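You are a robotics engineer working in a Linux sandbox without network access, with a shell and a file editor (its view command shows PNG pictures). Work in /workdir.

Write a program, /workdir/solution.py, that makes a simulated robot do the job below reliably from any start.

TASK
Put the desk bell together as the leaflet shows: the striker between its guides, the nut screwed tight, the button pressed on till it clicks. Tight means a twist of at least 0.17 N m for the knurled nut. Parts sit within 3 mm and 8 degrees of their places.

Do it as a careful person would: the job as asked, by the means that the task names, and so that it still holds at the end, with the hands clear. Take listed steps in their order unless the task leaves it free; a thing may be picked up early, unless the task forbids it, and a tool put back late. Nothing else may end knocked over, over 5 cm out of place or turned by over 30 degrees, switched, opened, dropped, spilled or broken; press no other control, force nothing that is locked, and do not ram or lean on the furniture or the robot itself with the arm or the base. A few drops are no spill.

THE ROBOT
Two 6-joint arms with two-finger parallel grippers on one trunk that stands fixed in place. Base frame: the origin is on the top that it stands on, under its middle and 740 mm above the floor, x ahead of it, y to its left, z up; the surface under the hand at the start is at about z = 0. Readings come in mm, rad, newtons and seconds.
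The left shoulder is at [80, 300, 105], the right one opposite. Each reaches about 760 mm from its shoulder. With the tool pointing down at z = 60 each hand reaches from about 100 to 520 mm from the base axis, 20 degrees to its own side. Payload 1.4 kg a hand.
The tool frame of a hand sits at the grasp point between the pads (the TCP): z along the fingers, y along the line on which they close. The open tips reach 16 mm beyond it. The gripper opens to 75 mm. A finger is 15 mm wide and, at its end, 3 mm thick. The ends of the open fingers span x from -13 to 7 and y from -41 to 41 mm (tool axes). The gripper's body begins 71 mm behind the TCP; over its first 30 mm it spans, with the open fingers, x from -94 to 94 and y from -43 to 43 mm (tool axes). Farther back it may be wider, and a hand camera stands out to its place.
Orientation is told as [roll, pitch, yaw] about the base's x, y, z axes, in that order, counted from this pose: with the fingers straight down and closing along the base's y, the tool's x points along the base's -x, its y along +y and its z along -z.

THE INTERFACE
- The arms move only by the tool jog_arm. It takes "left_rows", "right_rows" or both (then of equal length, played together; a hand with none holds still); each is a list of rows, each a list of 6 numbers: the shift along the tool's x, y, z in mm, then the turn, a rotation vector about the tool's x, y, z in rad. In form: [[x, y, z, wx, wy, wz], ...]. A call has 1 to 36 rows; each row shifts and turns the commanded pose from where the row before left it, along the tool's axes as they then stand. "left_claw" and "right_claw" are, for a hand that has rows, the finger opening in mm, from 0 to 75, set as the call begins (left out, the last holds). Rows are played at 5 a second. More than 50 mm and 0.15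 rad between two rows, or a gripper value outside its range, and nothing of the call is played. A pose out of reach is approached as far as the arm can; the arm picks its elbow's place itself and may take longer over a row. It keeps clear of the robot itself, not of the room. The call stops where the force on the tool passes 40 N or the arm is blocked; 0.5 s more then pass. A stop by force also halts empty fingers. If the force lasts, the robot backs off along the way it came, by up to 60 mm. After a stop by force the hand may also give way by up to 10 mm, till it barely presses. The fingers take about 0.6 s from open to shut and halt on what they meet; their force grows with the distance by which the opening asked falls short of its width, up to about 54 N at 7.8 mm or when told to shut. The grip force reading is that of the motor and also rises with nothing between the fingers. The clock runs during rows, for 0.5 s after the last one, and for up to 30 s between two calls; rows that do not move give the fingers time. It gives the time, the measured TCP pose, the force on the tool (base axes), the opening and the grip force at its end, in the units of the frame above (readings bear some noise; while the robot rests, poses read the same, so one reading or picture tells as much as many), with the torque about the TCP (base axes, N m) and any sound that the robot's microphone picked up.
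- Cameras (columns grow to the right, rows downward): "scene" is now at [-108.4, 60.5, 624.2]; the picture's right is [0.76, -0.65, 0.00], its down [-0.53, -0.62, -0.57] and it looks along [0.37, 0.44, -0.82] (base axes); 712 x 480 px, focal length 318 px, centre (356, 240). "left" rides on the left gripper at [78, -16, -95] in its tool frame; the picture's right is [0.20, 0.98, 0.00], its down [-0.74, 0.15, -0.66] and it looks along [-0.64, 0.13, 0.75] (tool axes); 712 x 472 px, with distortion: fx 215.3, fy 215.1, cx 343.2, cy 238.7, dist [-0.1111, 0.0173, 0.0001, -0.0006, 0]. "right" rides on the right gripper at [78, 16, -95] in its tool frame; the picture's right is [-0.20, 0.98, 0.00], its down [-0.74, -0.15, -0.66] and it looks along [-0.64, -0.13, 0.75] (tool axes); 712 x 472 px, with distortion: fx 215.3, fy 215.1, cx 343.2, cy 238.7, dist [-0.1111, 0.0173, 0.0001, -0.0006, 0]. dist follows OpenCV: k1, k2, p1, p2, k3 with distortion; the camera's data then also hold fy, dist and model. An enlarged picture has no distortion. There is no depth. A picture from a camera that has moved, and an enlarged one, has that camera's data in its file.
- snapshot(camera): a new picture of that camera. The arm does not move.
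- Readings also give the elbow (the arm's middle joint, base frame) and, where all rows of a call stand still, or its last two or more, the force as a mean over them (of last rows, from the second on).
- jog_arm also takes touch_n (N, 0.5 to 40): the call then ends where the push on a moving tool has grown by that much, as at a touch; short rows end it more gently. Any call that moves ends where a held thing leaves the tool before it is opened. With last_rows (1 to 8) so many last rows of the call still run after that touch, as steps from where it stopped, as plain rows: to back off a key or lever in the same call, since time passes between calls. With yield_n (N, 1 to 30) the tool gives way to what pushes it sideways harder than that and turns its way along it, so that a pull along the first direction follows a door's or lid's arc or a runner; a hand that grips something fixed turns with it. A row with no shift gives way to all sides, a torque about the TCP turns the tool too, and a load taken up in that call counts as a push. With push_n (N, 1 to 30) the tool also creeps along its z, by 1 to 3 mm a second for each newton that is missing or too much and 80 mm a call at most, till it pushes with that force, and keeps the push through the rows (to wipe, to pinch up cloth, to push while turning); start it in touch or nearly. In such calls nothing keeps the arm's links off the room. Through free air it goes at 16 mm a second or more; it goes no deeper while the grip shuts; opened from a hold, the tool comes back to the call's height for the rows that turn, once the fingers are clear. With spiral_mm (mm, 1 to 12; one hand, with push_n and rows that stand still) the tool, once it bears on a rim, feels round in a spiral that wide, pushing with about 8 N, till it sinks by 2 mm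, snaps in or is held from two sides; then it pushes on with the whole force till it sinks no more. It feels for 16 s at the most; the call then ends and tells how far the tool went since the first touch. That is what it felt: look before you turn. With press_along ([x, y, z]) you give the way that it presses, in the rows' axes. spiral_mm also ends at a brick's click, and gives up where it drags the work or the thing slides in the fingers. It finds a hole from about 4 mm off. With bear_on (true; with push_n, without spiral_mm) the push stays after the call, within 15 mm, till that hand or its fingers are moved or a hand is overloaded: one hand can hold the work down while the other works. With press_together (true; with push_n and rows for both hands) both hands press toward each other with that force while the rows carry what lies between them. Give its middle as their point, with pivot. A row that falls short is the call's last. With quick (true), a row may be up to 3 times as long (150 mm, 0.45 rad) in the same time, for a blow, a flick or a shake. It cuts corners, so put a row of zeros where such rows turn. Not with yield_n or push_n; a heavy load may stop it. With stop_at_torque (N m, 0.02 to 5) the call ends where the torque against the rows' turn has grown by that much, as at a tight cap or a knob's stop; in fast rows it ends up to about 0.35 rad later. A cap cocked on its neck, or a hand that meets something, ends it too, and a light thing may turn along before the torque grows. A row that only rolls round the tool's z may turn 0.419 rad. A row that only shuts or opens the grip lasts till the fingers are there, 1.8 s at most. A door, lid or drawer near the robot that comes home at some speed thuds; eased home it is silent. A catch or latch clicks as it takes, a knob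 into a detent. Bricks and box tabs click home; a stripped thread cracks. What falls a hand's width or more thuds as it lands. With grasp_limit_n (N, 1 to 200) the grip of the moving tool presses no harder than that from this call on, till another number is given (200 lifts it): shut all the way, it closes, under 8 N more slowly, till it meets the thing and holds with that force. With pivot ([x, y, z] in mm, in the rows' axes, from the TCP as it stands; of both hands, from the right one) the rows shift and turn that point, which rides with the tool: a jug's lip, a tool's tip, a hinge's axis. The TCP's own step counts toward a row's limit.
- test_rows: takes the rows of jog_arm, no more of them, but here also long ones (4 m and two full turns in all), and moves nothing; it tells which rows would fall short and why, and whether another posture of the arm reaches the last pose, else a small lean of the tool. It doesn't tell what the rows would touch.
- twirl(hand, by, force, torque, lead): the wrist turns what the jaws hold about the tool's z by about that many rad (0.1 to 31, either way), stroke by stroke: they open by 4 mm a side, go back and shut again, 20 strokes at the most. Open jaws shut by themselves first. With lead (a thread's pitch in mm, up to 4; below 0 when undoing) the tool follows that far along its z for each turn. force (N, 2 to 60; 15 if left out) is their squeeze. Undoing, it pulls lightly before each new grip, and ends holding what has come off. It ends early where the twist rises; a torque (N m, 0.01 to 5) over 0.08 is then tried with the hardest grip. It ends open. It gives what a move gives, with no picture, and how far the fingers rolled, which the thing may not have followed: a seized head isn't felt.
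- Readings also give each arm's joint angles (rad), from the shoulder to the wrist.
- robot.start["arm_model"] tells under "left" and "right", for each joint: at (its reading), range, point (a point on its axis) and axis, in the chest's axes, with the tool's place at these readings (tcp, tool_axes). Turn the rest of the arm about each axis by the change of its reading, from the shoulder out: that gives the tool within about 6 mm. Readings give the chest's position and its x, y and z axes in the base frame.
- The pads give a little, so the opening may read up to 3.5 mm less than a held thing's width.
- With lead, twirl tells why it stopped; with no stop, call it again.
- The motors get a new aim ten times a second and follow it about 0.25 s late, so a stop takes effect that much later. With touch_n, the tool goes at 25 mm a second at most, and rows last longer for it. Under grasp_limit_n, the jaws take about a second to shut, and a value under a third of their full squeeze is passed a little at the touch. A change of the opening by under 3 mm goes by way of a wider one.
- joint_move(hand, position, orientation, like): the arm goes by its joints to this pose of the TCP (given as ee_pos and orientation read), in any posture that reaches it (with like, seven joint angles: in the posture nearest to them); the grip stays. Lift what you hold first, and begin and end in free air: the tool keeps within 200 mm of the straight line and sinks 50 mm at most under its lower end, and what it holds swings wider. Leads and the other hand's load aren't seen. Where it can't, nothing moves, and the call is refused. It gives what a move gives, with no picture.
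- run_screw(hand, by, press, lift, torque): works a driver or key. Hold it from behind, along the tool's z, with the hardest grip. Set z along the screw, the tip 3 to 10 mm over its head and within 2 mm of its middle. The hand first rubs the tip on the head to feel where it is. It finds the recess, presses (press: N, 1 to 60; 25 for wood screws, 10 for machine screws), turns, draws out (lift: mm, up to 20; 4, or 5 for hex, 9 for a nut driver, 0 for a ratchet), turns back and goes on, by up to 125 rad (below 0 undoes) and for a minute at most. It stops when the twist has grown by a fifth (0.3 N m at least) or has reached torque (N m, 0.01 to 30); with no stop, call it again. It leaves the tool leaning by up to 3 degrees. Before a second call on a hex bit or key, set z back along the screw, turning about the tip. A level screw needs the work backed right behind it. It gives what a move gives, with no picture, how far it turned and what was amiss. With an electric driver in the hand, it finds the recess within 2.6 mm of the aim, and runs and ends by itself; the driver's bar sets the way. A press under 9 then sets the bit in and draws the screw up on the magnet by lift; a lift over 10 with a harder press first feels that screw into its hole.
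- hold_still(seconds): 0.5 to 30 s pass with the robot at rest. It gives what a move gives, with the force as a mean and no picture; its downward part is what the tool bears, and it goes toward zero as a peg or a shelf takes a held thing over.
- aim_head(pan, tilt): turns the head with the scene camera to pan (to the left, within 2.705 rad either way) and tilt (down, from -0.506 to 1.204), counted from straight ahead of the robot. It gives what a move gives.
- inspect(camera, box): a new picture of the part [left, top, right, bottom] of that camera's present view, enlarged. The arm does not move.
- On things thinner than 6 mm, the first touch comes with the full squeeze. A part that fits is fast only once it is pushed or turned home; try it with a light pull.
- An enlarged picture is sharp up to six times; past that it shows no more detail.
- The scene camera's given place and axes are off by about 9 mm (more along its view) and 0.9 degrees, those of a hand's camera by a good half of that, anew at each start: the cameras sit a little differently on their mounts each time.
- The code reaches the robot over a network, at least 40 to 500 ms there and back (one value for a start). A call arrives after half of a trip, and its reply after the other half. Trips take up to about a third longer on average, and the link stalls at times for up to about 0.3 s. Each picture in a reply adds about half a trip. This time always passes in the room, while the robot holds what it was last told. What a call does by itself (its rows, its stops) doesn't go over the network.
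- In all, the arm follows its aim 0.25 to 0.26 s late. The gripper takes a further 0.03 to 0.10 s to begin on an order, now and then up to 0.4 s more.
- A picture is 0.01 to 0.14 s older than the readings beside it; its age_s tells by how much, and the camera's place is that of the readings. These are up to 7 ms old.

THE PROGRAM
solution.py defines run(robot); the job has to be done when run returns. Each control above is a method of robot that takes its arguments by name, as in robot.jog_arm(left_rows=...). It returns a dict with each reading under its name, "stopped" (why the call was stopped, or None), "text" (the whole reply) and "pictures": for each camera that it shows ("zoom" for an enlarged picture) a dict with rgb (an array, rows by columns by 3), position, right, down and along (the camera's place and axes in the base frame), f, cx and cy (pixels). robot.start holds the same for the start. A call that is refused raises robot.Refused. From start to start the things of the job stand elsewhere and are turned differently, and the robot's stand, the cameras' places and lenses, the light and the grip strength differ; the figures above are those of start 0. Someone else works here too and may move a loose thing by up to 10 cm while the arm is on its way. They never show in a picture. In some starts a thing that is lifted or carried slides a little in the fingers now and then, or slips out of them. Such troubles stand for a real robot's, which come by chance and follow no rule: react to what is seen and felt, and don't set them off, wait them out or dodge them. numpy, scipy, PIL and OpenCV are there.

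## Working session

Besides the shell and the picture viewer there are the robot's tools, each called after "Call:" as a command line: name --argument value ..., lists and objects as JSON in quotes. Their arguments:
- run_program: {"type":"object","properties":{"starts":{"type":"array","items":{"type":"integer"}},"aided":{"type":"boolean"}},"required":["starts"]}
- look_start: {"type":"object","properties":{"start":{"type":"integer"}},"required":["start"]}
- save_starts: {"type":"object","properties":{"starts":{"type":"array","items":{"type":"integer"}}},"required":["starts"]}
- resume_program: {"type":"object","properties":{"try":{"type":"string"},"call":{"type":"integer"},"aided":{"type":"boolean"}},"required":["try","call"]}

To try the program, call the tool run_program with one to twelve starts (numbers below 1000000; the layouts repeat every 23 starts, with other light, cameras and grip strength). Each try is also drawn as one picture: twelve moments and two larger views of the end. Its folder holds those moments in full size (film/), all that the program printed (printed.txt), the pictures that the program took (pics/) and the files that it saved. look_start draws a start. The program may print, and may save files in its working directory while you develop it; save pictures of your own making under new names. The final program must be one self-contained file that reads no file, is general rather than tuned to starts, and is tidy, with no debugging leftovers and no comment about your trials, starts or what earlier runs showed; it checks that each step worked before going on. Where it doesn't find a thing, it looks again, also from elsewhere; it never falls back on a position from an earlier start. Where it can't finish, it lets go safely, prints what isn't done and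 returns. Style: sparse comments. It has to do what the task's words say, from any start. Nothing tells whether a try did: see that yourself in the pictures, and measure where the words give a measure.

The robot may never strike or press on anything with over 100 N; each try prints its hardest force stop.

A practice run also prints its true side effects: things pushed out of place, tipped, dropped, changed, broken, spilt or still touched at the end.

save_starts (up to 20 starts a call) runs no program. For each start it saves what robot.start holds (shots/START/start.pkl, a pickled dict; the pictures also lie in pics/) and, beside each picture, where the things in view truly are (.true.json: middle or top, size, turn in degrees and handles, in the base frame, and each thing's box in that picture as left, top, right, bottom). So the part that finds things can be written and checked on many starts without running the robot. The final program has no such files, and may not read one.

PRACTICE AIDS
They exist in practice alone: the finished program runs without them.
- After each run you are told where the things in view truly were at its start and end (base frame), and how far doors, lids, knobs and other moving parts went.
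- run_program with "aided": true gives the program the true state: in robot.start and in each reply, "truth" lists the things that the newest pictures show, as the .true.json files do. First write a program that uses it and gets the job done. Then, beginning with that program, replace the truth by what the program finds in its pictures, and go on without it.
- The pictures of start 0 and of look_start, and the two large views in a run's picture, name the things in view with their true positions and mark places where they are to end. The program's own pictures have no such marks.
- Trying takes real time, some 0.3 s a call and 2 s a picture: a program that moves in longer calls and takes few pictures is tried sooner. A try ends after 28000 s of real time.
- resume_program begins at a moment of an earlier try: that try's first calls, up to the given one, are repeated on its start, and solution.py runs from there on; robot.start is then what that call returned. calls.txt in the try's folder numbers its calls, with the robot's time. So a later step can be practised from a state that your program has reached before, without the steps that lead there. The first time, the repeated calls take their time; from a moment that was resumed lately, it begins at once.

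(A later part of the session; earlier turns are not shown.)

```bash
cd /workdir && ls && wc -l src/*.py && cat src/h_job.py
```

```text
an1.py
an2.py
an3.py
arm0.py
cal0.py
cal1.py
dev.py
exp.py
geo.py
geo2.py
geo3.py
geo4.py
kin.py
lg.py
lib.py
mk.sh
mkd.sh
mkfinal.py
mont.py
ov.py
pics
py
runs
shots
solution.py
src
start0
summ.py
tab.py
tmp
view.py
vis.py
   161 src/a_kin.py
   237 src/b_vis.py
   104 src/c_parts.py
   283 src/d_body.py
   186 src/e_plan.py
   214 src/f_eye.py
   201 src/g_scout.py
   529 src/h_job.py
     7 src/t1.py
    16 src/t10.py
    19 src/t11.py
    24 src/t12.py
    14 src/t13.py
    68 src/t14.py
    15 src/t15.py
    19 src/t16.py
    48 src/t2.py
    53 src/t3.py
    24 src/t4.py
    23 src/t5.py
    46 src/t6.py
    26 src/t7.py
    31 src/t8.py
    10 src/t9.py
    11 src/y_run.py
    78 src/z_dev.py
  2447 total


CIRCUIT = ((125, 0, 0.2), (95, 0.9, 0), (90, 1.7, 0), (100, 1.3, 0.4), (90, 0, -0.15), (95, -1.0, 0.35), (88, -1.6, 0))
GLANCES = [(95, yaw, lean) for lean in (0.1, -0.2, 0.4, -0.5) for yaw in (0, 1.3, -1.3)]


class Job(Scout):
    """The steps of the leaflet, each one checked and begun anew where it didn't work."""

    why, tight = None, False

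    def attempt(self, step, *args):
        try:
            step(*args)
            return True
        except (Again, self.robot.Refused) as why:
            self.why = why
            self.note('AGAIN', None, None, why)
        with contextlib.suppress(Again, self.robot.Refused):
            self.back_off()
        return False

    def persist(self, step, *args):
        if not any(self.attempt(step, *args) for _ in range(14)):
            raise Failed(self.why)

    def back_off(self):
        arm = self.arm
        if self.held and self.empty():
            self.note('lost', None, None, self.held.name, arm.width, arm.tool[:3, 3])
            self.lose()
        if arm.adrift:
            arm.rest()
        low = apply(arm.tool, [TIP, *self.load()])[:, 2].min()
        links = self.room.raised(arm.tool, min(85 - low, 45))
        if low < 80 and links is not None:
            arm.follow(arm.swing(arm.links, links, 60))

    def empty(self):
        return self.arm.width < max(self.grip.width - 4, 1)

    def near(self, thing, p):
        return thing in self.places and np.linalg.norm(self.places[thing][:2, 3] - p[:2]) < 10

    def lose(self):
        """Enters where a part that has left the fingers may have come down."""
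        part, p = self.held.whole, apply(self.arm.tool @ self.hold, UP * self.held.entry)
        self.grip, self.traces[part] = None, p
        self.strays.add(part)
        if self.near(FOOT, p):
            self.built[part] = part.seat + 5 * (part is NUT)
        elif self.near(PEGS.get(part), p):
            self.places[part] = shifted(self.places[PEGS[part]], UP * part.rest)

    def move(self, T, speed=50, free=True, within=5):
        if not self.arm.line(T, speed, free=free) and np.linalg.norm((self.arm.tool - T)[:3, 3]) > within:
            raise Again('the arm was stopped')

    def confirm(self, part, doubt, view=None):
        """Sights a part; the step is begun anew where it has been moved."""
        was = self.places[part]
        if not (self.sight(part, doubt, view) or self.sight(part, doubt + 15)):
            self.traces[part.whole] = self.places.pop(part)[:3, 3]
            raise Again(f'the {part.name} is not where it was')
        if np.linalg.norm((self.places[part] - was)[:2, 3]) > doubt + 8:
            raise Again(f'the {part.name} has moved')

    def visit(self, part, vantages):
        """Looks at a part from the first of these vantages that the arm can take."""
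        self.locate(part.whole)
        self.spread(min(75, 2 * part.radius + 16))
        poses = (self.vantage(self.places[part][:3, 3], part, *vantage) for vantage in vantages)
        T = next((T for T in poses if T is not None), None)
        if T is None:
            raise Again(f'the hand can not get over the {part.name}')
        self.travel(T)
        if not self.gauged:
            self.gauge_fingers()
        self.confirm(part, 35 if part in self.unsure else 10)

    def identify(self, form):
        """Tells how a fallen part lies, from close looks from several sides."""
        part, p, matches = form.whole, apply(self.places.pop(form), form.middle) * [1, 1, 0], []
        self.unsure.remove(form)
        self.spread(5)
        for T in itertools.islice((T for glance in GLANCES for T in [self.vantage(p, part, *glance)] if T is not None), 3):
            self.travel(T)
            C = self.arm.camera
            view = self.arm.picture(apply(inv(C), p + corners(form, 25)))
            for way in (way for way in self.missing() if way.whole is part):
                matches += sorted(self.spot(way, view, C, [p], 22, 0.4), key=lambda c: -c[0])[:1]
        self.note('identify', None, None, [(NAME[id(way)], round(share, 2)) for share, way, _ in matches])
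        if not matches:
            self.blanks.append(p)
            raise Again(f'the {part.name} is not to be made out')
        _, form, W = max(matches, key=lambda c: c[0] + sum(share - 0.4 for share, way, V in matches
                                                           if way is c[1] and abs(V - c[2])[:2, 3].max() < 15))
        backwards = form in FALLS[NUT] and W[:3, 0] @ self.axis < 0
        self.places[form] = W @ upright(yaw=PI * backwards)
        self.confirm(form, 12)
        return form

    def calibrate(self):
        """Learns the arm's errors from the foot, seen from several sides."""
        seen = sum(self.attempt(self.visit, FOOT, [vantage]) for vantage in CIRCUIT)
        for vantage in CIRCUIT:
            seen += seen < 5 and self.attempt(self.visit, FOOT, [vantage])
        self.note('body', None, None, seen, self.body.x[:27] * 1000)
        if seen < 3:
            raise Failed('the hand could not be measured against the foot')

    def meeting(self, part):
        """The height on the bell at which a part first meets it."""
        return PLUNGER.seat + PLUNGER.height if part is BUTTON else POST_TOP

    def bell_stance(self, grip):
        part = grip.part
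        rise = self.meeting(part) + 12 - part.entry - part.seat
        return grip.fits and self.room.stance(self.on_bell(part.seat), grip.level, rise, part.round, 1.4, [FOOT, part])

    def table_stance(self, W, grip):
        under = [thing for thing in (FOOT, *PEGS.values()) if self.near(thing, W[:3, 3])]
        return self.room.stance(W, grip, 28, grip.part.round, skip=[grip.part] + under)

    def righting(self, grip):
        """A stance for letting go of a fallen part so that it tips upright, or from its head onto its side."""
        part, options = grip.part, []
        for tilt in TILTS:
            H, release = in_hand(tilt, 0), copy.copy(grip)
            up = (inv(H) @ grip.pose @ part.pose)[2, 2]
            gain = lean_of(part.pose) - np.arccos(abs(up) if part.whole in (SPACER, WASHER) else up)
            if gain > 1.05:
                release.pose = in_hand(tilt, -grip.height(inv(H)))
                stances = (self.room.stance(upright(spot), release, 28, True, skip=[part]) for spot in self.free_spots(part)[:30:6])
                options += [(cost + 8 * (PI / 2 - gain), T) for cost, T in itertools.islice(filter(None, stances), 1)]
        return min(options, key=lambda c: c[0], default=None)

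    def onward(self, grip):
        """The stance that follows on a pick."""
        return self.righting(grip) if grip.part.toppled else self.bell_stance(grip.restated())

    def choose(self, options, then):
        """The best grip and tool pose on a standing part among those that also have the stance that `then` gives."""
        best = None
        for grip in options:
            if best and grip.cost > best[0]:
                break
            W = self.places[grip.part]
            put = self.room.stances(W, grip, 28, grip.part.round) and then(grip)
            take = put and self.table_stance(W, grip)
            if take and (not best or grip.cost + take[0] + put[0] < best[0]):
                best = grip.cost + take[0] + put[0], grip, take[1]
        return best and best[1:]

    def free_spots(self, part):
        """Clear places within the patch of table that things have stood on, those best for the arm first."""
        stood = {**{other.whole: W[:3, 3] for other, W in self.places.items()}, **self.taken}
        patch = cv2.convexHull(np.float32([np.zeros(2), self.chain.base] + [p[:2] for p in stood.values()]))
        spots = np.array([np.r_[self.chain.base + r * np.array([np.cos(a), np.sin(a)]), 0]
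                          for r in range(150, 430, 20) for a in np.arange(-1.5, 1.3, 0.08)])
        gaps = [self.room.to_leaflet(spots) - 40, np.linalg.norm(spots, axis=1) - 130]
        gaps += [np.linalg.norm((spots - W[:3, 3])[:, :2], axis=1) - other.reach for other, W in self.places.items() if other is not part]
        if WASHER in stood and PLUNGER in stood:
            gaps.append(to_segment(spots, stood[WASHER], stood[PLUNGER]) - 40)
        found = [(abs(self.chain.polar(p)[0] - 270) + 3 * max(80 - gap, 0), p) for p, gap in zip(spots, np.min(gaps, 0))
                 if gap > 25 + part.reach and cv2.pointPolygonTest(patch, (p[0], p[1]), False) > 0]
        return [p for _, p in sorted(found, key=lambda c: c[0])]

    def halts(self, part):
        """Poses on the table from which a part could be taken to the bell."""
        wanted = list(itertools.islice(filter(self.onward, grips(part)), 4))
        for spot in self.free_spots(part)[:30:5] if part is not PLUNGER else ():
            options = []
            for yaw in [0] if part.round else np.arange(18) * PI / 9:
                S = upright(spot, yaw)
                options += [(g.cost + stance[0], yaw) for g in wanted for stance in [self.table_stance(S, g)] if stance]
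            for yaw in dict.fromkeys(yaw for _, yaw in sorted(options)):
                yield upright(spot, yaw)

    def ferry(self, part):
        """Moves a part that no grip can take straight to the bell."""
        options = [g for g in grips(part) if self.room.stances(self.places[part], g, 28, part.round)]
        for S in self.halts(part) if options else ():
            plan = self.choose(options, lambda g: self.table_stance(S, g.level))
            if plan:
                self.pick(part, *plan)
                self.set_down(S)
                return True

    def set_down(self, S):
        stance = self.table_stance(S, self.grip)
        if not stance:
            raise Again(f'the {self.held.name} can not be set down there')
        self.lower(stance[1], S[2, 3])

    def lower(self, T, level=0.0):
        """Takes the tool to T, lowers the held part to that level, lets go and draws back."""
        arm, part, S, floor = self.arm, self.held, T @ self.hold, upright(UP * level)
        self.travel(backed(T, floor, 25))
        self.check_hold()
        self.move(backed(S @ inv(self.hold), floor, 4), 30)
        arm.sink(self.hold[:3, 3], self.grip.height(arm.tool, level) + 1.5)
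        W = arm.tool @ self.hold
        self.let_go()
        self.traces[part.whole], self.axis = W[:3, 3], (W @ part.pose)[:3, 2]
        if lean_of(W) < 0.5:
            self.places[part] = upright([*W[:2, 3], level], yaw_of(W))
        self.move(backed(arm.tool, floor, part.height + 12))

    def reach_round(self, grip):
        """Lowers the open fingers round a standing part until they are lined up with it."""
        arm, part, point = self.arm, grip.part, apply(grip.pose, grip.point)
        for rise in (min(part.height - grip.point[2] + 10, 22), -0.3):
            self.move(backed(self.places[part] @ inv(grip.pose), self.places[part], rise), within=14)
            self.confirm(part, 3)
        for may_sink in (True, True, True, False):
            miss = apply(self.places[part], grip.point) - apply(arm.tool, point)
            across = arm.tool[:3, 1] @ (miss * [1, 1, 0])
            self.note('miss', None, None, miss, across)
            if may_sink and not -(0.8 if grip.thin else 1.5) < miss[2] < 3.5:
                arm.sink(point, -miss[2] + 0.5 * np.sign(-miss[2]))
            elif abs(across) > 1.2 or np.linalg.norm(miss[:2]) > 2.5:
                arm.centre(point, apply(arm.tool, point) + miss * [1, 1, 0], 0.8)
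            else:
                break
            self.confirm(part, 3)

    def pick(self, part, grip, T):
        arm = self.arm
        self.note('grip', None, None, NAME[id(part)], grip.tilt, grip.width, grip.level is not grip, self.chain.rough(T))
        W = self.places[part] = T @ grip.pose
        self.room.tried.append(T)
        self.spread(grip.opening)
        self.travel(backed(T, W, 28))
        self.confirm(part, 6)
        self.reach_round(grip)
        self.note('before', None, None, (inv(grip.pose) @ inv(arm.tool) @ self.places[part])[:3, 3])
        arm.grip(0, 6, grasp_limit_n=part.squeeze)
        self.note('shut', None, None, arm.width, arm.reply['left_gripper_force'])
        if abs(arm.width + 1 - grip.width) > 3:
            arm.grip(grip.opening)
            self.unsure.update({part} & set(FALLS.get(part.whole, ())))
            raise Again(f'the fingers missed the {part.name}')
        self.room.tried.clear()
        self.taken.setdefault(part.whole, self.places[part][:3, 3])
        if part in PEGS:
            self.places.setdefault(PEGS[part], upright(self.taken[part] * [1, 1, 0]))
        grip.pose, grip.level = inv(arm.tool) @ self.places.pop(part), grip
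        self.grip, self.looks, self.clear, self.body.thing = grip, 0, 0.0, None
        if part is PLUNGER:
            grip.pose, self.looks = self.between_pads(grip.pose), 3
        else:
            self.look_in_hand()
        self.move(backed(arm.tool, W, 26), 40)
        self.check_hold()

    def check_hold(self, view=None):
        if self.empty() or not self.look_in_hand(view):
            raise Again(f'the {self.held.name} is not held as it was')

    def let_go(self):
        self.arm.grip(self.grip.width + 10, 2)
        self.grip = None

    def look_at_work(self, doubt=2):
        """Gives the held part's pose in the bell's frame."""
        view = self.frame(FOOT, doubt)
        self.check_hold(view)
        self.confirm(FOOT, doubt, view)
        return inv(self.places[FOOT]) @ self.arm.tool @ self.hold

    def over(self, height, turn):
        return self.on_bell(height, turn) @ inv(self.hold)

    def thread(self, part, turn):
        """Lines the held part up with the post and lowers it until it has entered."""
        arm, meet = self.arm, self.meeting(part) - part.entry
        for _ in range(4):
            self.move(self.over(meet + 5, turn), 25)
            for _ in range(5):
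                self.look_at_work()
                point, target = apply(self.hold, UP * part.entry), apply(self.places[FOOT], UP * self.meeting(part))
                miss = arm.aside(point, target)
                self.note('aside', None, None, miss, 'gap', (apply(arm.tool, point) - target)[2], 'lean', np.degrees((arm.tool @ self.hold)[:2, 2]))
                if np.linalg.norm(miss) < 0.55 or lean_of(arm.tool @ self.hold) > 0.1:
                    break
                gap = (apply(arm.tool, point) - target)[2]
                if gap < 1.5:
                    arm.sink(point, gap - 4)
                arm.centre(point, target, 0.35, self.over(meet, turn)[:3, :3] if part is STRIKER else None)
                self.note('centred', None, None, arm.aside(point, target))
            if np.linalg.norm(miss) >= 0.55:
                continue
            arm.sink(point, (apply(arm.tool, point) - target)[2] + (9 if part is PLUNGER else 6))
            self.body.touched(0.3)
            P = self.look_at_work()
            self.note('entered', None, None, apply(P, UP * part.entry) - UP * self.meeting(part), arm.reply['left_wrist_force'])
            if apply(P, UP * part.entry)[2] < self.meeting(part) - (4.5 if part is PLUNGER else 2.2) or part is BUTTON:
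                return
            if part is PLUNGER:
                eye = apply(inv(self.places[FOOT]), arm.camera[:3, 3])
                deeper = np.clip((eye[2] - POST_TOP + 0.3) / (eye[2] - P[2, 3]), 0.96, 1.04)
                self.grip.pose = self.body.mount @ at_depths(inv(self.body.mount) @ self.hold, np.zeros(3), [deeper])[0]
        raise Again(f'the {part.name} did not go on')

    def put_on(self, part):
        arm = self.arm
        stance = self.onward(self.grip)
        if not stance:
            S = next((S for S in self.halts(self.held) if self.table_stance(S, self.grip)), None)
            if S is not None:
                self.set_down(S)
            raise Again(f'the {part.name} has to be gripped anew')
        if self.held.toppled:
            self.lower(stance[1])
            raise Again(f'the {part.name} had to be stood up')
        self.grip = self.grip.restated()
        turn = yaw_of(inv(self.places[FOOT]) @ stance[1] @ self.hold)
        self.travel(self.over(max(self.meeting(part) - part.entry, POST_TOP) + 11, turn))
        self.look_at_work(8)
        arm.clicked = False
        self.thread(part, turn)
        if part is BUTTON:
            self.press((6, 11, 16))
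        elif part is not NUT:
            if part is STRIKER:
                self.move(self.over(part.seat + 10, turn), 30, False)
                self.look_at_work()
            tips = apply(inv(self.hold), self.grip.pads())[:, 2].min()
            self.move(self.over(max(part.seat - 0.5, POST_TOP + 2 - tips if part is PLUNGER else 0), turn), 30, False)
        self.body.touched(0.5)
        if not (part is BUTTON and arm.clicked):
            entry = apply(self.look_at_work(), UP * part.entry)
            self.note('seated', None, None, entry, part.seat + part.entry, arm.reply['left_wrist_force'])
            if entry[2] > min(part.seat + part.entry + 11, self.meeting(part) - 2) or np.linalg.norm(entry[:2]) > 5:
                raise Again(f'the {part.name} did not go down')
        self.let_go()
        self.built[part] = part.seat + 5 * (part is NUT)
        self.move(shifted(arm.tool, UP * max(10, self.meeting(part) + 8 - apply(arm.tool, TIP)[2])))

    def seat_of(self, part):
        """Height and turn of a part on the bell, or None."""
        view = self.frame(FOOT, 3)
        self.confirm(FOOT, 3, view)
        return self.look_on_bell(part, view, self.built[part] + np.arange(-6 if part is NUT else -2, 7, 2))

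    def check_seat(self, part):
        """Makes sure that a part is home; one that isn't is entered as waiting again."""
        seen = FOOT in self.places and self.seat_of(part)
        for vantage in CIRCUIT:
            if seen and self.home(part, *seen):
                return
            if self.attempt(self.visit, FOOT, [vantage]):
                before, seen = seen, self.seat_of(part)
                if before and seen and not self.home(part, *seen):
                    break
        del self.built[part]
        if seen:
            missed_thread = part is NUT and seen[0] < NUT.seat + 2
            self.places[UPTURNED_NUT if missed_thread else part] = self.on_bell(*seen)
        raise Again(f'the {part.name} does not sit right')

    def home(self, part, height, turn):
        return abs(height - self.built[part]) < {NUT: 3, BUTTON: 5}.get(part, 2.5) and (part is not STRIKER or abs(turn) < 0.14)

    def press(self, forces):
        """Presses down on the bell's axis, harder and harder, until it clicks."""
        arm = self.arm
        point, start = apply(self.places[FOOT], UP * BUTTON.seat), arm.links
        for force in forces:
            if not arm.clicked:
                arm.play(arm.bearing([start] * 3, point, [force - 2.5, force]))
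                self.note('press', None, None, force, arm.reply['left_wrist_force'], apply(inv(self.places[FOOT]) @ arm.tool, TIP), arm.clicked)
        arm.relax()

    def press_home(self):
        """Presses the button with the shut fingertips."""
        arm, top = self.arm, BUTTON.seat + BUTTON.height
        self.locate(FOOT)
        plans = ((in_hand(grip.tilt, 0), self.bell_stance(grip)) for grip in grips(BUTTON))
        tips, stance = next((plan for plan in plans if plan[1]), (None, None))
        if not stance:
            raise Failed('the button is out of reach')
        turn = yaw_of(inv(self.places[FOOT]) @ stance[1] @ tips)
        self.spread(3)
        self.travel(self.on_bell(top + 22, turn) @ inv(tips))
        self.confirm(FOOT, 8)
        self.move(self.on_bell(top + 9, turn) @ inv(tips), 30)
        self.confirm(FOOT, 3)
        arm.centre(tips[:3, 3], apply(self.places[FOOT], UP * top), 0.8)
        arm.sink(tips[:3, 3], (arm.tool @ tips)[2, 3] - top - 1)
        self.press((6, 11, 16, 20, 24))
        self.body.touched(0.5)
        self.move(shifted(arm.tool, UP * 15))
        if not arm.clicked:
            raise Again('the button did not click')

    def sweep(self):
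        """The grip on the nut that gives the hand its longest stroke, with that stroke's middle and length."""
        arm, axis, best = self.arm, apply(self.places[FOOT], UP * NUT.seat), (-np.inf, None)
        turns = self.chain.polar(axis)[1] + PI - yaw_of(self.places[FOOT]) + np.arange(15, -16, -1) * 0.2
        for grip in sorted((Grip(NUT, tilt) for tilt in TILTS), key=lambda grip: grip.cost):
            path = {turn: self.chain.rough(self.on_bell(NUT.seat + 1, turn) @ inv(grip.pose)) for turn in turns}
            free = [t for t, q in path.items() if arm.slack(q) > 0.03 and q[2] > 0.7 and self.room.gap(q, 38, [FOOT]) > 0]
            if len(free) > 2 and len(free) - 6 * grip.cost > best[0]:
                aims = arm.bearing([path[t] for t in free[:1] + free], axis, 24)
                free = [t for t, aim in zip(free, aims) if self.room.clearance(aim + self.body.x[:6], 38) > 5]
                for run in (list(run) for ok, run in itertools.groupby(turns, lambda t: t in free) if ok):
                    if len(run) > 2 and len(run) - 6 * grip.cost > best[0]:
                        best = len(run) - 6 * grip.cost, (grip, (run[0] + run[-1]) / 2, run[0] - run[-1])
        if not best[1]:
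            raise Failed('the nut is out of reach')
        return best[1]

    def arc(self, T, angles):
        return [self.chain.solve(self.on_bell(0, a) @ inv(self.places[FOOT]) @ T) for a in angles]

    def round_nut(self, grip, level, middle, turn):
        """Takes the open fingers round the nut to that turn from the middle of their sweep."""
        now = wrap(yaw_of(inv(self.places[FOOT]) @ self.arm.tool @ grip.pose) - middle)
        ease = 0.5 - 0.5 * np.cos(np.linspace(0, PI, int(abs(turn - now) / 0.09) + 4))
        self.arm.follow(self.arc(self.on_bell(level, middle + now) @ inv(grip.pose), (turn - now) * ease[1:]))

    def stroke(self, grip, level, angle):
        """Grips the nut and turns it, bearing on it so that the foot stays put. True once the twist is high."""
        arm, grasp, axis = self.arm, grip.pose[:3, 3], apply(self.places[FOOT], UP * level)
        miss = axis - apply(arm.tool, grasp)  #dev
        for _ in range(3):
            arm.centre(grasp, axis, 0.6)
            high = (apply(arm.tool, grasp) - axis)[2]
            if abs(high) < 1.5:
                break
            arm.sink(grasp, high)
        self.note('regrip', None, None, miss, axis - apply(arm.tool, grasp))
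        if abs(arm.grip(0, 5, grasp_limit_n=200) + 1 - grip.width) > 3:
            arm.grip(38)
            raise Again('the fingers missed the nut')
        path = self.arc(arm.tool, np.r_[0, 0, np.arange(0, -angle - 0.01, -0.1)])
        aims = arm.bearing(path, axis, np.r_[10, np.full(len(path) - 2, 18)])
        twists, rows, done, tight = [0], 2, True, False
        while aims and done and not tight:
            done, aims = arm.play(aims[:rows]), aims[rows:]
            twists.append(arm.reply['left_ft_torque'][2])
            tight = twists[-1] > 0.42 or min(twists[-3:]) > 0.32
            rows = 1 if twists[-1] > 0.19 else 3 if self.built[NUT] < NUT.seat + 1.5 else 9
        self.note('twists', None, None, twists, arm.reply['left_wrist_force'], arm.width)
        arm.relax()
        arm.grip(38, 2)
        self.body.touched(0.7)
        return tight

    def screw(self):
        arm, level = self.arm, NUT.seat + 1
        self.locate(FOOT)
        self.spread(38)
        grip, middle, angle = self.sweep()
        self.note('sweep', None, None, grip.tilt, angle)
        self.travel(self.on_bell(level + 22, middle) @ inv(grip.pose))
        self.confirm(FOOT, 8)
        self.move(self.on_bell(level + 1, middle) @ inv(grip.pose), 30)
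        for _ in range(int(50 / angle) + 1):
            self.confirm(FOOT, 4)
            self.round_nut(grip, level, middle, angle / 2)
            seen = self.seat_of(NUT)
            self.built[NUT] = seen[0] if seen else self.built[NUT]
            if self.stroke(grip, level, angle):
                break
            self.built[NUT] = max(NUT.seat - 0.5, self.built[NUT] - 0.2 * angle)
        else:
            raise Failed('the nut does not get tight')
        self.built[NUT] = NUT.seat - 0.5
        if grip.tilt:
            self.round_nut(grip, level, middle, 0)
        self.move(shifted(arm.tool, UP * 20))
        seen = self.seat_of(NUT)
        if not seen or seen[0] > NUT.seat + 0.3:
            raise Again('the nut is not down')
        self.tight = True

    def take(self, part):
        part = self.locate(part)
        if part in self.unsure and part.whole in self.strays and part.whole in FALLS:
            part = self.identify(part)
        elif part in self.unsure:
            self.visit(part, GLANCES)
        self.spread(min(75, 2 * part.radius + 16))
        plan = self.choose(grips(part), self.onward)
        if plan:
            return self.pick(part, *plan)
        if not self.ferry(part):
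            self.traces[part.whole] = self.places.pop(part)[:3, 3]
            raise Again(f'the {part.name} is out of reach')
        raise Again(f'the {part.name} has to be gripped anew')

    def fit(self, part):
        if FOOT not in self.places or FOOT in self.unsure:
            self.visit(FOOT, GLANCES)
        if part not in self.built:
            if not self.held:
                self.take(part)
            self.put_on(part)
        self.check_seat(part)
        self.done.append(part)

    def work(self):
        if not self.gauged:
            self.persist(self.search_with_head)
            self.calibrate()
            self.attempt(self.search_with_hand, ORDER)
        for part in ORDER[len(self.done):]:
            self.mark('before' + part.name)
            self.persist(self.fit, part)
            if part is NUT:
                self.persist(self.screw)
        if not self.arm.clicked:
            self.persist(self.press_home)

    def undone(self):
        steps = [f'put on the {part.name}' for part in ORDER if part not in self.done]
        return steps + ['tighten the nut'] * (not self.tight) + ['click the button home'] * (not (BUTTON in self.done and self.arm.clicked))

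    def leave(self):
        """Sets down what the hand still holds and takes the hand clear."""
        part = self.held
        for spot in [self.taken[part.whole]] * (part.rest > 0) + self.free_spots(part)[:40:8] if part else ():
            if self.held:
                self.attempt(self.set_down, upright(spot, yaw_of(self.arm.tool @ self.hold)))
        if not self.held:
            self.attempt(self.travel, self.station(self.chain.polar(self.arm.tool[:3, 3])[1], 230))
```

```bash
cd /workdir && cat src/f_eye.py
```

```text
def corners(part, margin):
    ring = np.array([(np.cos(a), np.sin(a), 0) for a in np.arange(8) * PI / 4]) * (part.reach + margin)
    return np.r_[ring, ring * (0.5 if part is FOOT else 1) + UP * (part.height + margin / 2)]


def by_hammer(view, T):
    """The striker's pose, given its ring's, turned to where the picture shows its hammer."""
    yaws = np.arange(48) * PI / 24
    hammer = outline(STRIKER.solids[1:], inv(T)[:3, 3])
    scores = view.score(*hammer, np.array([T @ upright(rot(a * UP) @ HAMMER - HAMMER) for a in yaws]), 2)
    return T @ upright(yaw=yaws[scores.argmax()])


class Eye:
    """Close looks with the hand's camera: at a part where it stands, at the bell, at what the hand holds."""

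    def __init__(self, robot):
        self.robot, self.arm = robot, Arm(robot)
        self.body, self.chain, self.room = self.arm.body, self.arm.chain, Room(self.arm)
        self.places, self.built, self.strays = self.room.places, self.room.built, self.room.strays
        self.unsure, self.traces, self.bias, self.taken = set(), {}, np.zeros(3), {}
        self.gauged, self.done, self.blanks, self.axis = False, [], [], UP
        self.grip, self.looks, self.clear = None, 0, 0.0
        self.yaws, self.votes = np.arange(360) * PI / 180, np.zeros(360)

    @property
    def held(self):
        return self.grip and self.grip.part

    @property
    def hold(self):
        return self.grip.pose

    def load(self):
        """Points round what the hand holds, in the tool's frame."""
        return apply(self.hold, np.r_[corners(self.held, 0), [np.zeros(3)]]) if self.held else np.zeros((0, 3))

    def spread(self, opening):
        if not self.held and abs(opening - self.arm.width) > 1.5:
            self.arm.grip(opening, 2)

    def travel(self, T):
        if self.arm.adrift:
            self.arm.rest()
        if not self.arm.follow(self.room.way(T, self.load())) and np.linalg.norm((self.arm.tool - T)[:3, 3]) > 8:
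            raise Again('the arm was stopped on its way')

    def in_the_way(self):
        tool = inv(self.body.mount)
        return [(fingers(self.arm.width), tool)] + ([(self.held.solids, tool @ self.hold)] if self.held else [])

    def stack(self, without=None):
        """The bell so far; its loose parts lie off its axis and give no edges."""
        solids = list(FOOT.solids)
        for part, height in self.built.items():
            if part is not without:
                solids += [tube(NUT.radius, 9.6, 5.13, height)] if part is NUT and NUT in self.done else [Screen(s, height) for s in part.solids]
        return solids

    def on_bell(self, height, yaw=0.0):
        return self.places[FOOT] @ upright(UP * height, yaw)

    def gauge_fingers(self):
        T = inv(self.body.mount)
        view = self.arm.picture(apply(T, [(x, y, z) for x, z in ((0, 28), (15, -40), (-35, -15)) for y in (-60, 60)]))
        solids = fingers(self.arm.width, -0.15)
        T, share = view.find(solids, at_depths(T, TIP, np.arange(0.79, 1.22, 0.015)), 16, best=6, lean=0.006, spin=0.006, reaches=(10, 6, 4, 3, 2, 2))
        self.note('fingers', view, [(solids, T)], share, (inv(T) @ inv(self.body.seat))[:3, 3])
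        if share < 0.55:
            raise Again('the fingers are not to be made out')
        self.body.seat, self.gauged = inv(T), True

    def frame(self, part, doubt):
        points = corners(part, doubt + 4)
        if part is FOOT and PLUNGER in self.built:
            points = np.r_[points, corners(BUTTON, doubt + 4) + UP * BUTTON.seat]
        points = apply(inv(self.arm.camera) @ self.places[part], points)
        if self.held:
            points = np.r_[points, apply(inv(self.body.mount) @ self.hold, corners(self.held, 4))]
        return self.arm.picture(points)

    def sight(self, part, doubt=3.0, view=None):
        """Looks for a part within doubt mm of where it should be, and corrects its place and the arm's model."""
        view, arm, body = view or self.frame(part, doubt), self.arm, self.body
        W, hiding, first = self.places[part], self.in_the_way(), not body.sightings
        T = inv(arm.camera) @ W
        spread = 0.01 + 0.6 * doubt / np.linalg.norm(T[:3, 3]) + 0.08 * first
        scales = 1 + 0.022 * np.arange(-round(spread / 0.022), round(spread / 0.022) + 1)
        turns = [0] if part.round or doubt < 5 else np.arange(-2, 3) * 2.4 / part.reach
        guesses = [G for a in turns for G in at_depths(T @ upright(yaw=a), part.middle, scales)]
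        solids = self.stack() if part is FOOT else part.showing
        stray = part.whole in self.strays
        lean = 0.1 if first else 0.02 if part in (FOOT, PLUNGER) or stray else 0.004
        T, share = view.find(solids, guesses, doubt, hiding, lean=lean, spin=1e-3 if part.round else 0.1,
                             reaches=(12, 8, 5, 3, 2, 2) if first else (6, 4, 3, 2, 2))
        point = POST_TOP * UP if part is FOOT else part.middle * UP
        seen = apply(T, point)
        ok = share > (0.3 if part in FALLS[PLUNGER] else 0.4)
        if ok:
            facts = arm.q, arm.aim, seen, point[2], 0.003 if part is FOOT else 0.008 if part is part.whole else 0.02, T[:3, 2] if part is FOOT else None
            ok = body.thing is part and body.learn(*facts)
            if not ok:
                p = apply(arm.camera, seen) - point
                raised = stray and p[2] > 4
                body.expect(part, np.r_[p[:2], p[2] if raised else 0 if stray or part is FOOT else W[2, 3]], 50, 2 if raised else 0.2)
                ok = body.learn(*facts)
            if not ok and part is FOOT and share > 0.65:
                body.unsettle()
                ok = body.learn(*facts)
        if ok:
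            self.places[part] = upright(body.x[27:], yaw_of(W if part.round else arm.camera @ T))
            if part in self.unsure:
                self.correct(part, (self.places[part] - W)[:3, 3] * [1, 1, 0])
            if part is FOOT and not self.built:
                self.vote(view, T, np.linalg.norm((self.places[part] - W)[:2, 3]) > 8)
        else:
            body.thing = None
        self.note(part.name, view, [(solids + ([GUIDES] if part is FOOT else []), T @ upright(yaw=yaw_of(self.places[part]) - yaw_of(arm.camera @ T)), hiding)], share, ok,
                  self.places[part][:3, 3], np.degrees(yaw_of(self.places[part])), 'moved', (self.places[part] - W)[:3, 3], 'sur', getattr(body, 'surprise', 0),
                  'scale', np.linalg.norm(apply(inv(arm.camera), self.places[part][:3, 3] + point)) / np.linalg.norm(seen))
        return ok

    def correct(self, part, shift):
        """What was seen only from afar is off in the same way as this part was."""
        self.unsure.remove(part)
        self.bias += shift
        for other in self.unsure & set(self.places):
            self.places[other] = shifted(self.places[other], shift)
        if self.room.leaflet is not None:
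            self.room.leaflet = shifted(self.room.leaflet, shift)

    def vote(self, view, T, anew):
        """Adds this picture's evidence for the guides' direction."""
        T = T @ upright(yaw=-yaw_of(self.arm.camera @ T))
        votes = view.score(GUIDES.P, GUIDES.D, np.array([T @ upright(yaw=a) for a in self.yaws]), 1)
        self.votes = self.votes * (not anew) + votes - np.median(votes)
        k = self.votes.argmax()
        a, b, c = self.votes[[k - 1, k, (k + 1) % 360]]
        self.places[FOOT] = upright(self.places[FOOT][:3, 3], self.yaws[k] + 0.5 * (a - c) / (a - 2 * b + c) * PI / 180)

    def vantage(self, p, part, height, yaw, lean):
        """A tool pose with the fingertips that high from which the camera sees a part at p well, or None."""
        height += max(self.held.tips, 0) + 10 if self.held else 0
        R = (upright(yaw=self.chain.polar(p)[1] + PI + yaw) @ inv(in_hand(lean, 0)))[:3, :3]
        T = pose(R, np.r_[p[:2], height] - R @ TIP - 0.3 * (height - 50) * unit(R[:, 0] * [1, 1, 0]))
        for out in (0, 25, 50):
            links = self.room.raised(T, 0, out)
            if links is not None and self.room.free(links, [part], self.load()):
                return self.chain.fk(links)

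    def between_pads(self, hold):
        """The nearest pose that the shut pads leave to a part."""
        point, axis = apply(hold, self.grip.point), hold[:3, 2]
        return shifted(turned(hold, np.cross(axis, unit(axis * [1, 0, 1])), point), [0, -point[1], 0])

    def fit_in_hand(self, view, wide):
        """The held part's pose in a picture and the share of its outline seen; a wide fit allows for its having slid and swung."""
        def merit(fit):
            D = inv(tool @ holds[1]) @ fit[0]
            slide = apply(D, point) - point
            return fit[1] - min(np.linalg.norm(slide * [0.03, 0.03, 0.008]) + 0.5 * lean_of(D), 0.3)

        part, tool, point = self.held, inv(self.body.mount), self.grip.point
        hiding, holds = self.in_the_way()[:1], [self.hold, self.between_pads(self.hold)]
        if FOOT in self.places:
            hiding.append((self.stack(), inv(self.arm.camera) @ self.places[FOOT]))
        guesses = [G for H in holds for G in at_depths(tool @ H, point, (0.98, 1, 1.02))]
        if wide:
            guesses += [tool @ shifted(turned(holds[1], [0, a, 0], apply(holds[1], point)), [x, 0, z])
                        for a in np.arange(-4, 5) * 0.13 for x in (-5, 0, 5) for z in (-10, -5, 0, 5, 10)]
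        freedom = dict(hiding=hiding, lean=0.02 + 0.06 * wide, spin=1e-3 if part.round else 0.05)
        fits = [view.refine(part.solids, T, **freedom) for T in view.seek(part.solids, guesses, 2.5 + wide, hiding, 3 + 5 * wide)]
        fits += [view.refine(part.solids, tool @ H, reaches=(3, 2, 2), **freedom) for H in holds]
        fits = [fit for fit in fits if abs(apply(self.body.mount @ fit[0], point)[1]) < 1.3] or [(tool @ self.hold, 0.0)]
        if part is PLUNGER or not part.round:
            step = [0.004, 0, 0] if part.round else [0, 0, 0.015]
            for T in (max(fits, key=merit)[0], tool @ self.hold):
                fits.append(view.refine(part.solids, view.swivel(part.solids, T, point, step), **freedom))
        return max(fits, key=merit)

    def look_in_hand(self, view=None, wide=False):
        """Corrects the held part's pose in the hand, looking closer and wider where it seems to have slid."""
        part, tool, point, own = self.held, inv(self.body.mount), self.grip.point, view is None
        view = view or self.arm.picture(apply(tool @ self.hold, corners(part, 18 if wide else 6.5)))
        T, share = self.fit_in_hand(view, wide)
        D = inv(tool @ self.hold) @ T
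        was, now = apply(tool @ self.hold, point), apply(T, point)
        scale = np.linalg.norm(was) / np.linalg.norm(now)
        self.note('held ' + part.name + ' wide' * wide, view, [(part.solids, T, self.in_the_way()[:1])], share, 'd', apply(D, point) - point, np.degrees(rotvec(D[:3, :3])), 'y', apply(self.body.mount @ T, point)[1], 'scale', scale)
        slid = np.linalg.norm(now * scale - was) > 0.8 or np.linalg.norm(rotvec(D[:3, :3])) > 0.035
        if not wide and (share < max(0.45, 0.78 * self.clear) or slid and not own):
            return self.look_in_hand(wide=own)
        if share < 0.35:
            return False
        self.looks, self.clear = 1 if slid else min(self.looks + 1, 3), max(self.clear, share)
        self.grip.pose = self.body.mount @ at_depths(T, point, [scale ** (self.looks / (self.looks + 1)) if not wide else 1])[0]
        return True

    def look_on_bell(self, part, view, heights):
        """How high a part sits on the post and how it is turned against the guides; None where it isn't seen there."""
        F = inv(self.arm.camera) @ self.places[FOOT]
        hiding = self.in_the_way() + [(self.stack(part), F)]
        guesses, stray = [F @ upright(UP * z) for z in heights], part in self.strays
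        if stray and part is STRIKER:
            guesses = [by_hammer(view, view.find(part.solids[:1], guesses, 1.5, hiding)[0])]
        T, share = view.find(part.solids, guesses, 1.5, hiding, lean=0.02 + 0.05 * stray, spin=1e-3 if part.round else 0.05)
        eye, mark = inv(F)[:3, 3], part.middle * UP if part is not STRIKER else 4 * UP
        ray = apply(inv(F) @ T, mark) - eye
        nearest = eye - ray * (eye[:2] @ ray[:2]) / (ray[:2] @ ray[:2])
        self.note('on bell ' + part.name, view, [(part.solids, T, hiding)], share, nearest - mark, (inv(F) @ T)[:3, 3], np.degrees(rotvec((inv(F) @ T)[:3, :3])))
        if share > 0.35 + 0.2 * stray and np.linalg.norm(nearest[:2]) < 2 and np.linalg.norm((inv(F) @ T)[:2, 3]) < 4:
            return nearest[2] - mark[2], yaw_of(inv(F) @ T)
```

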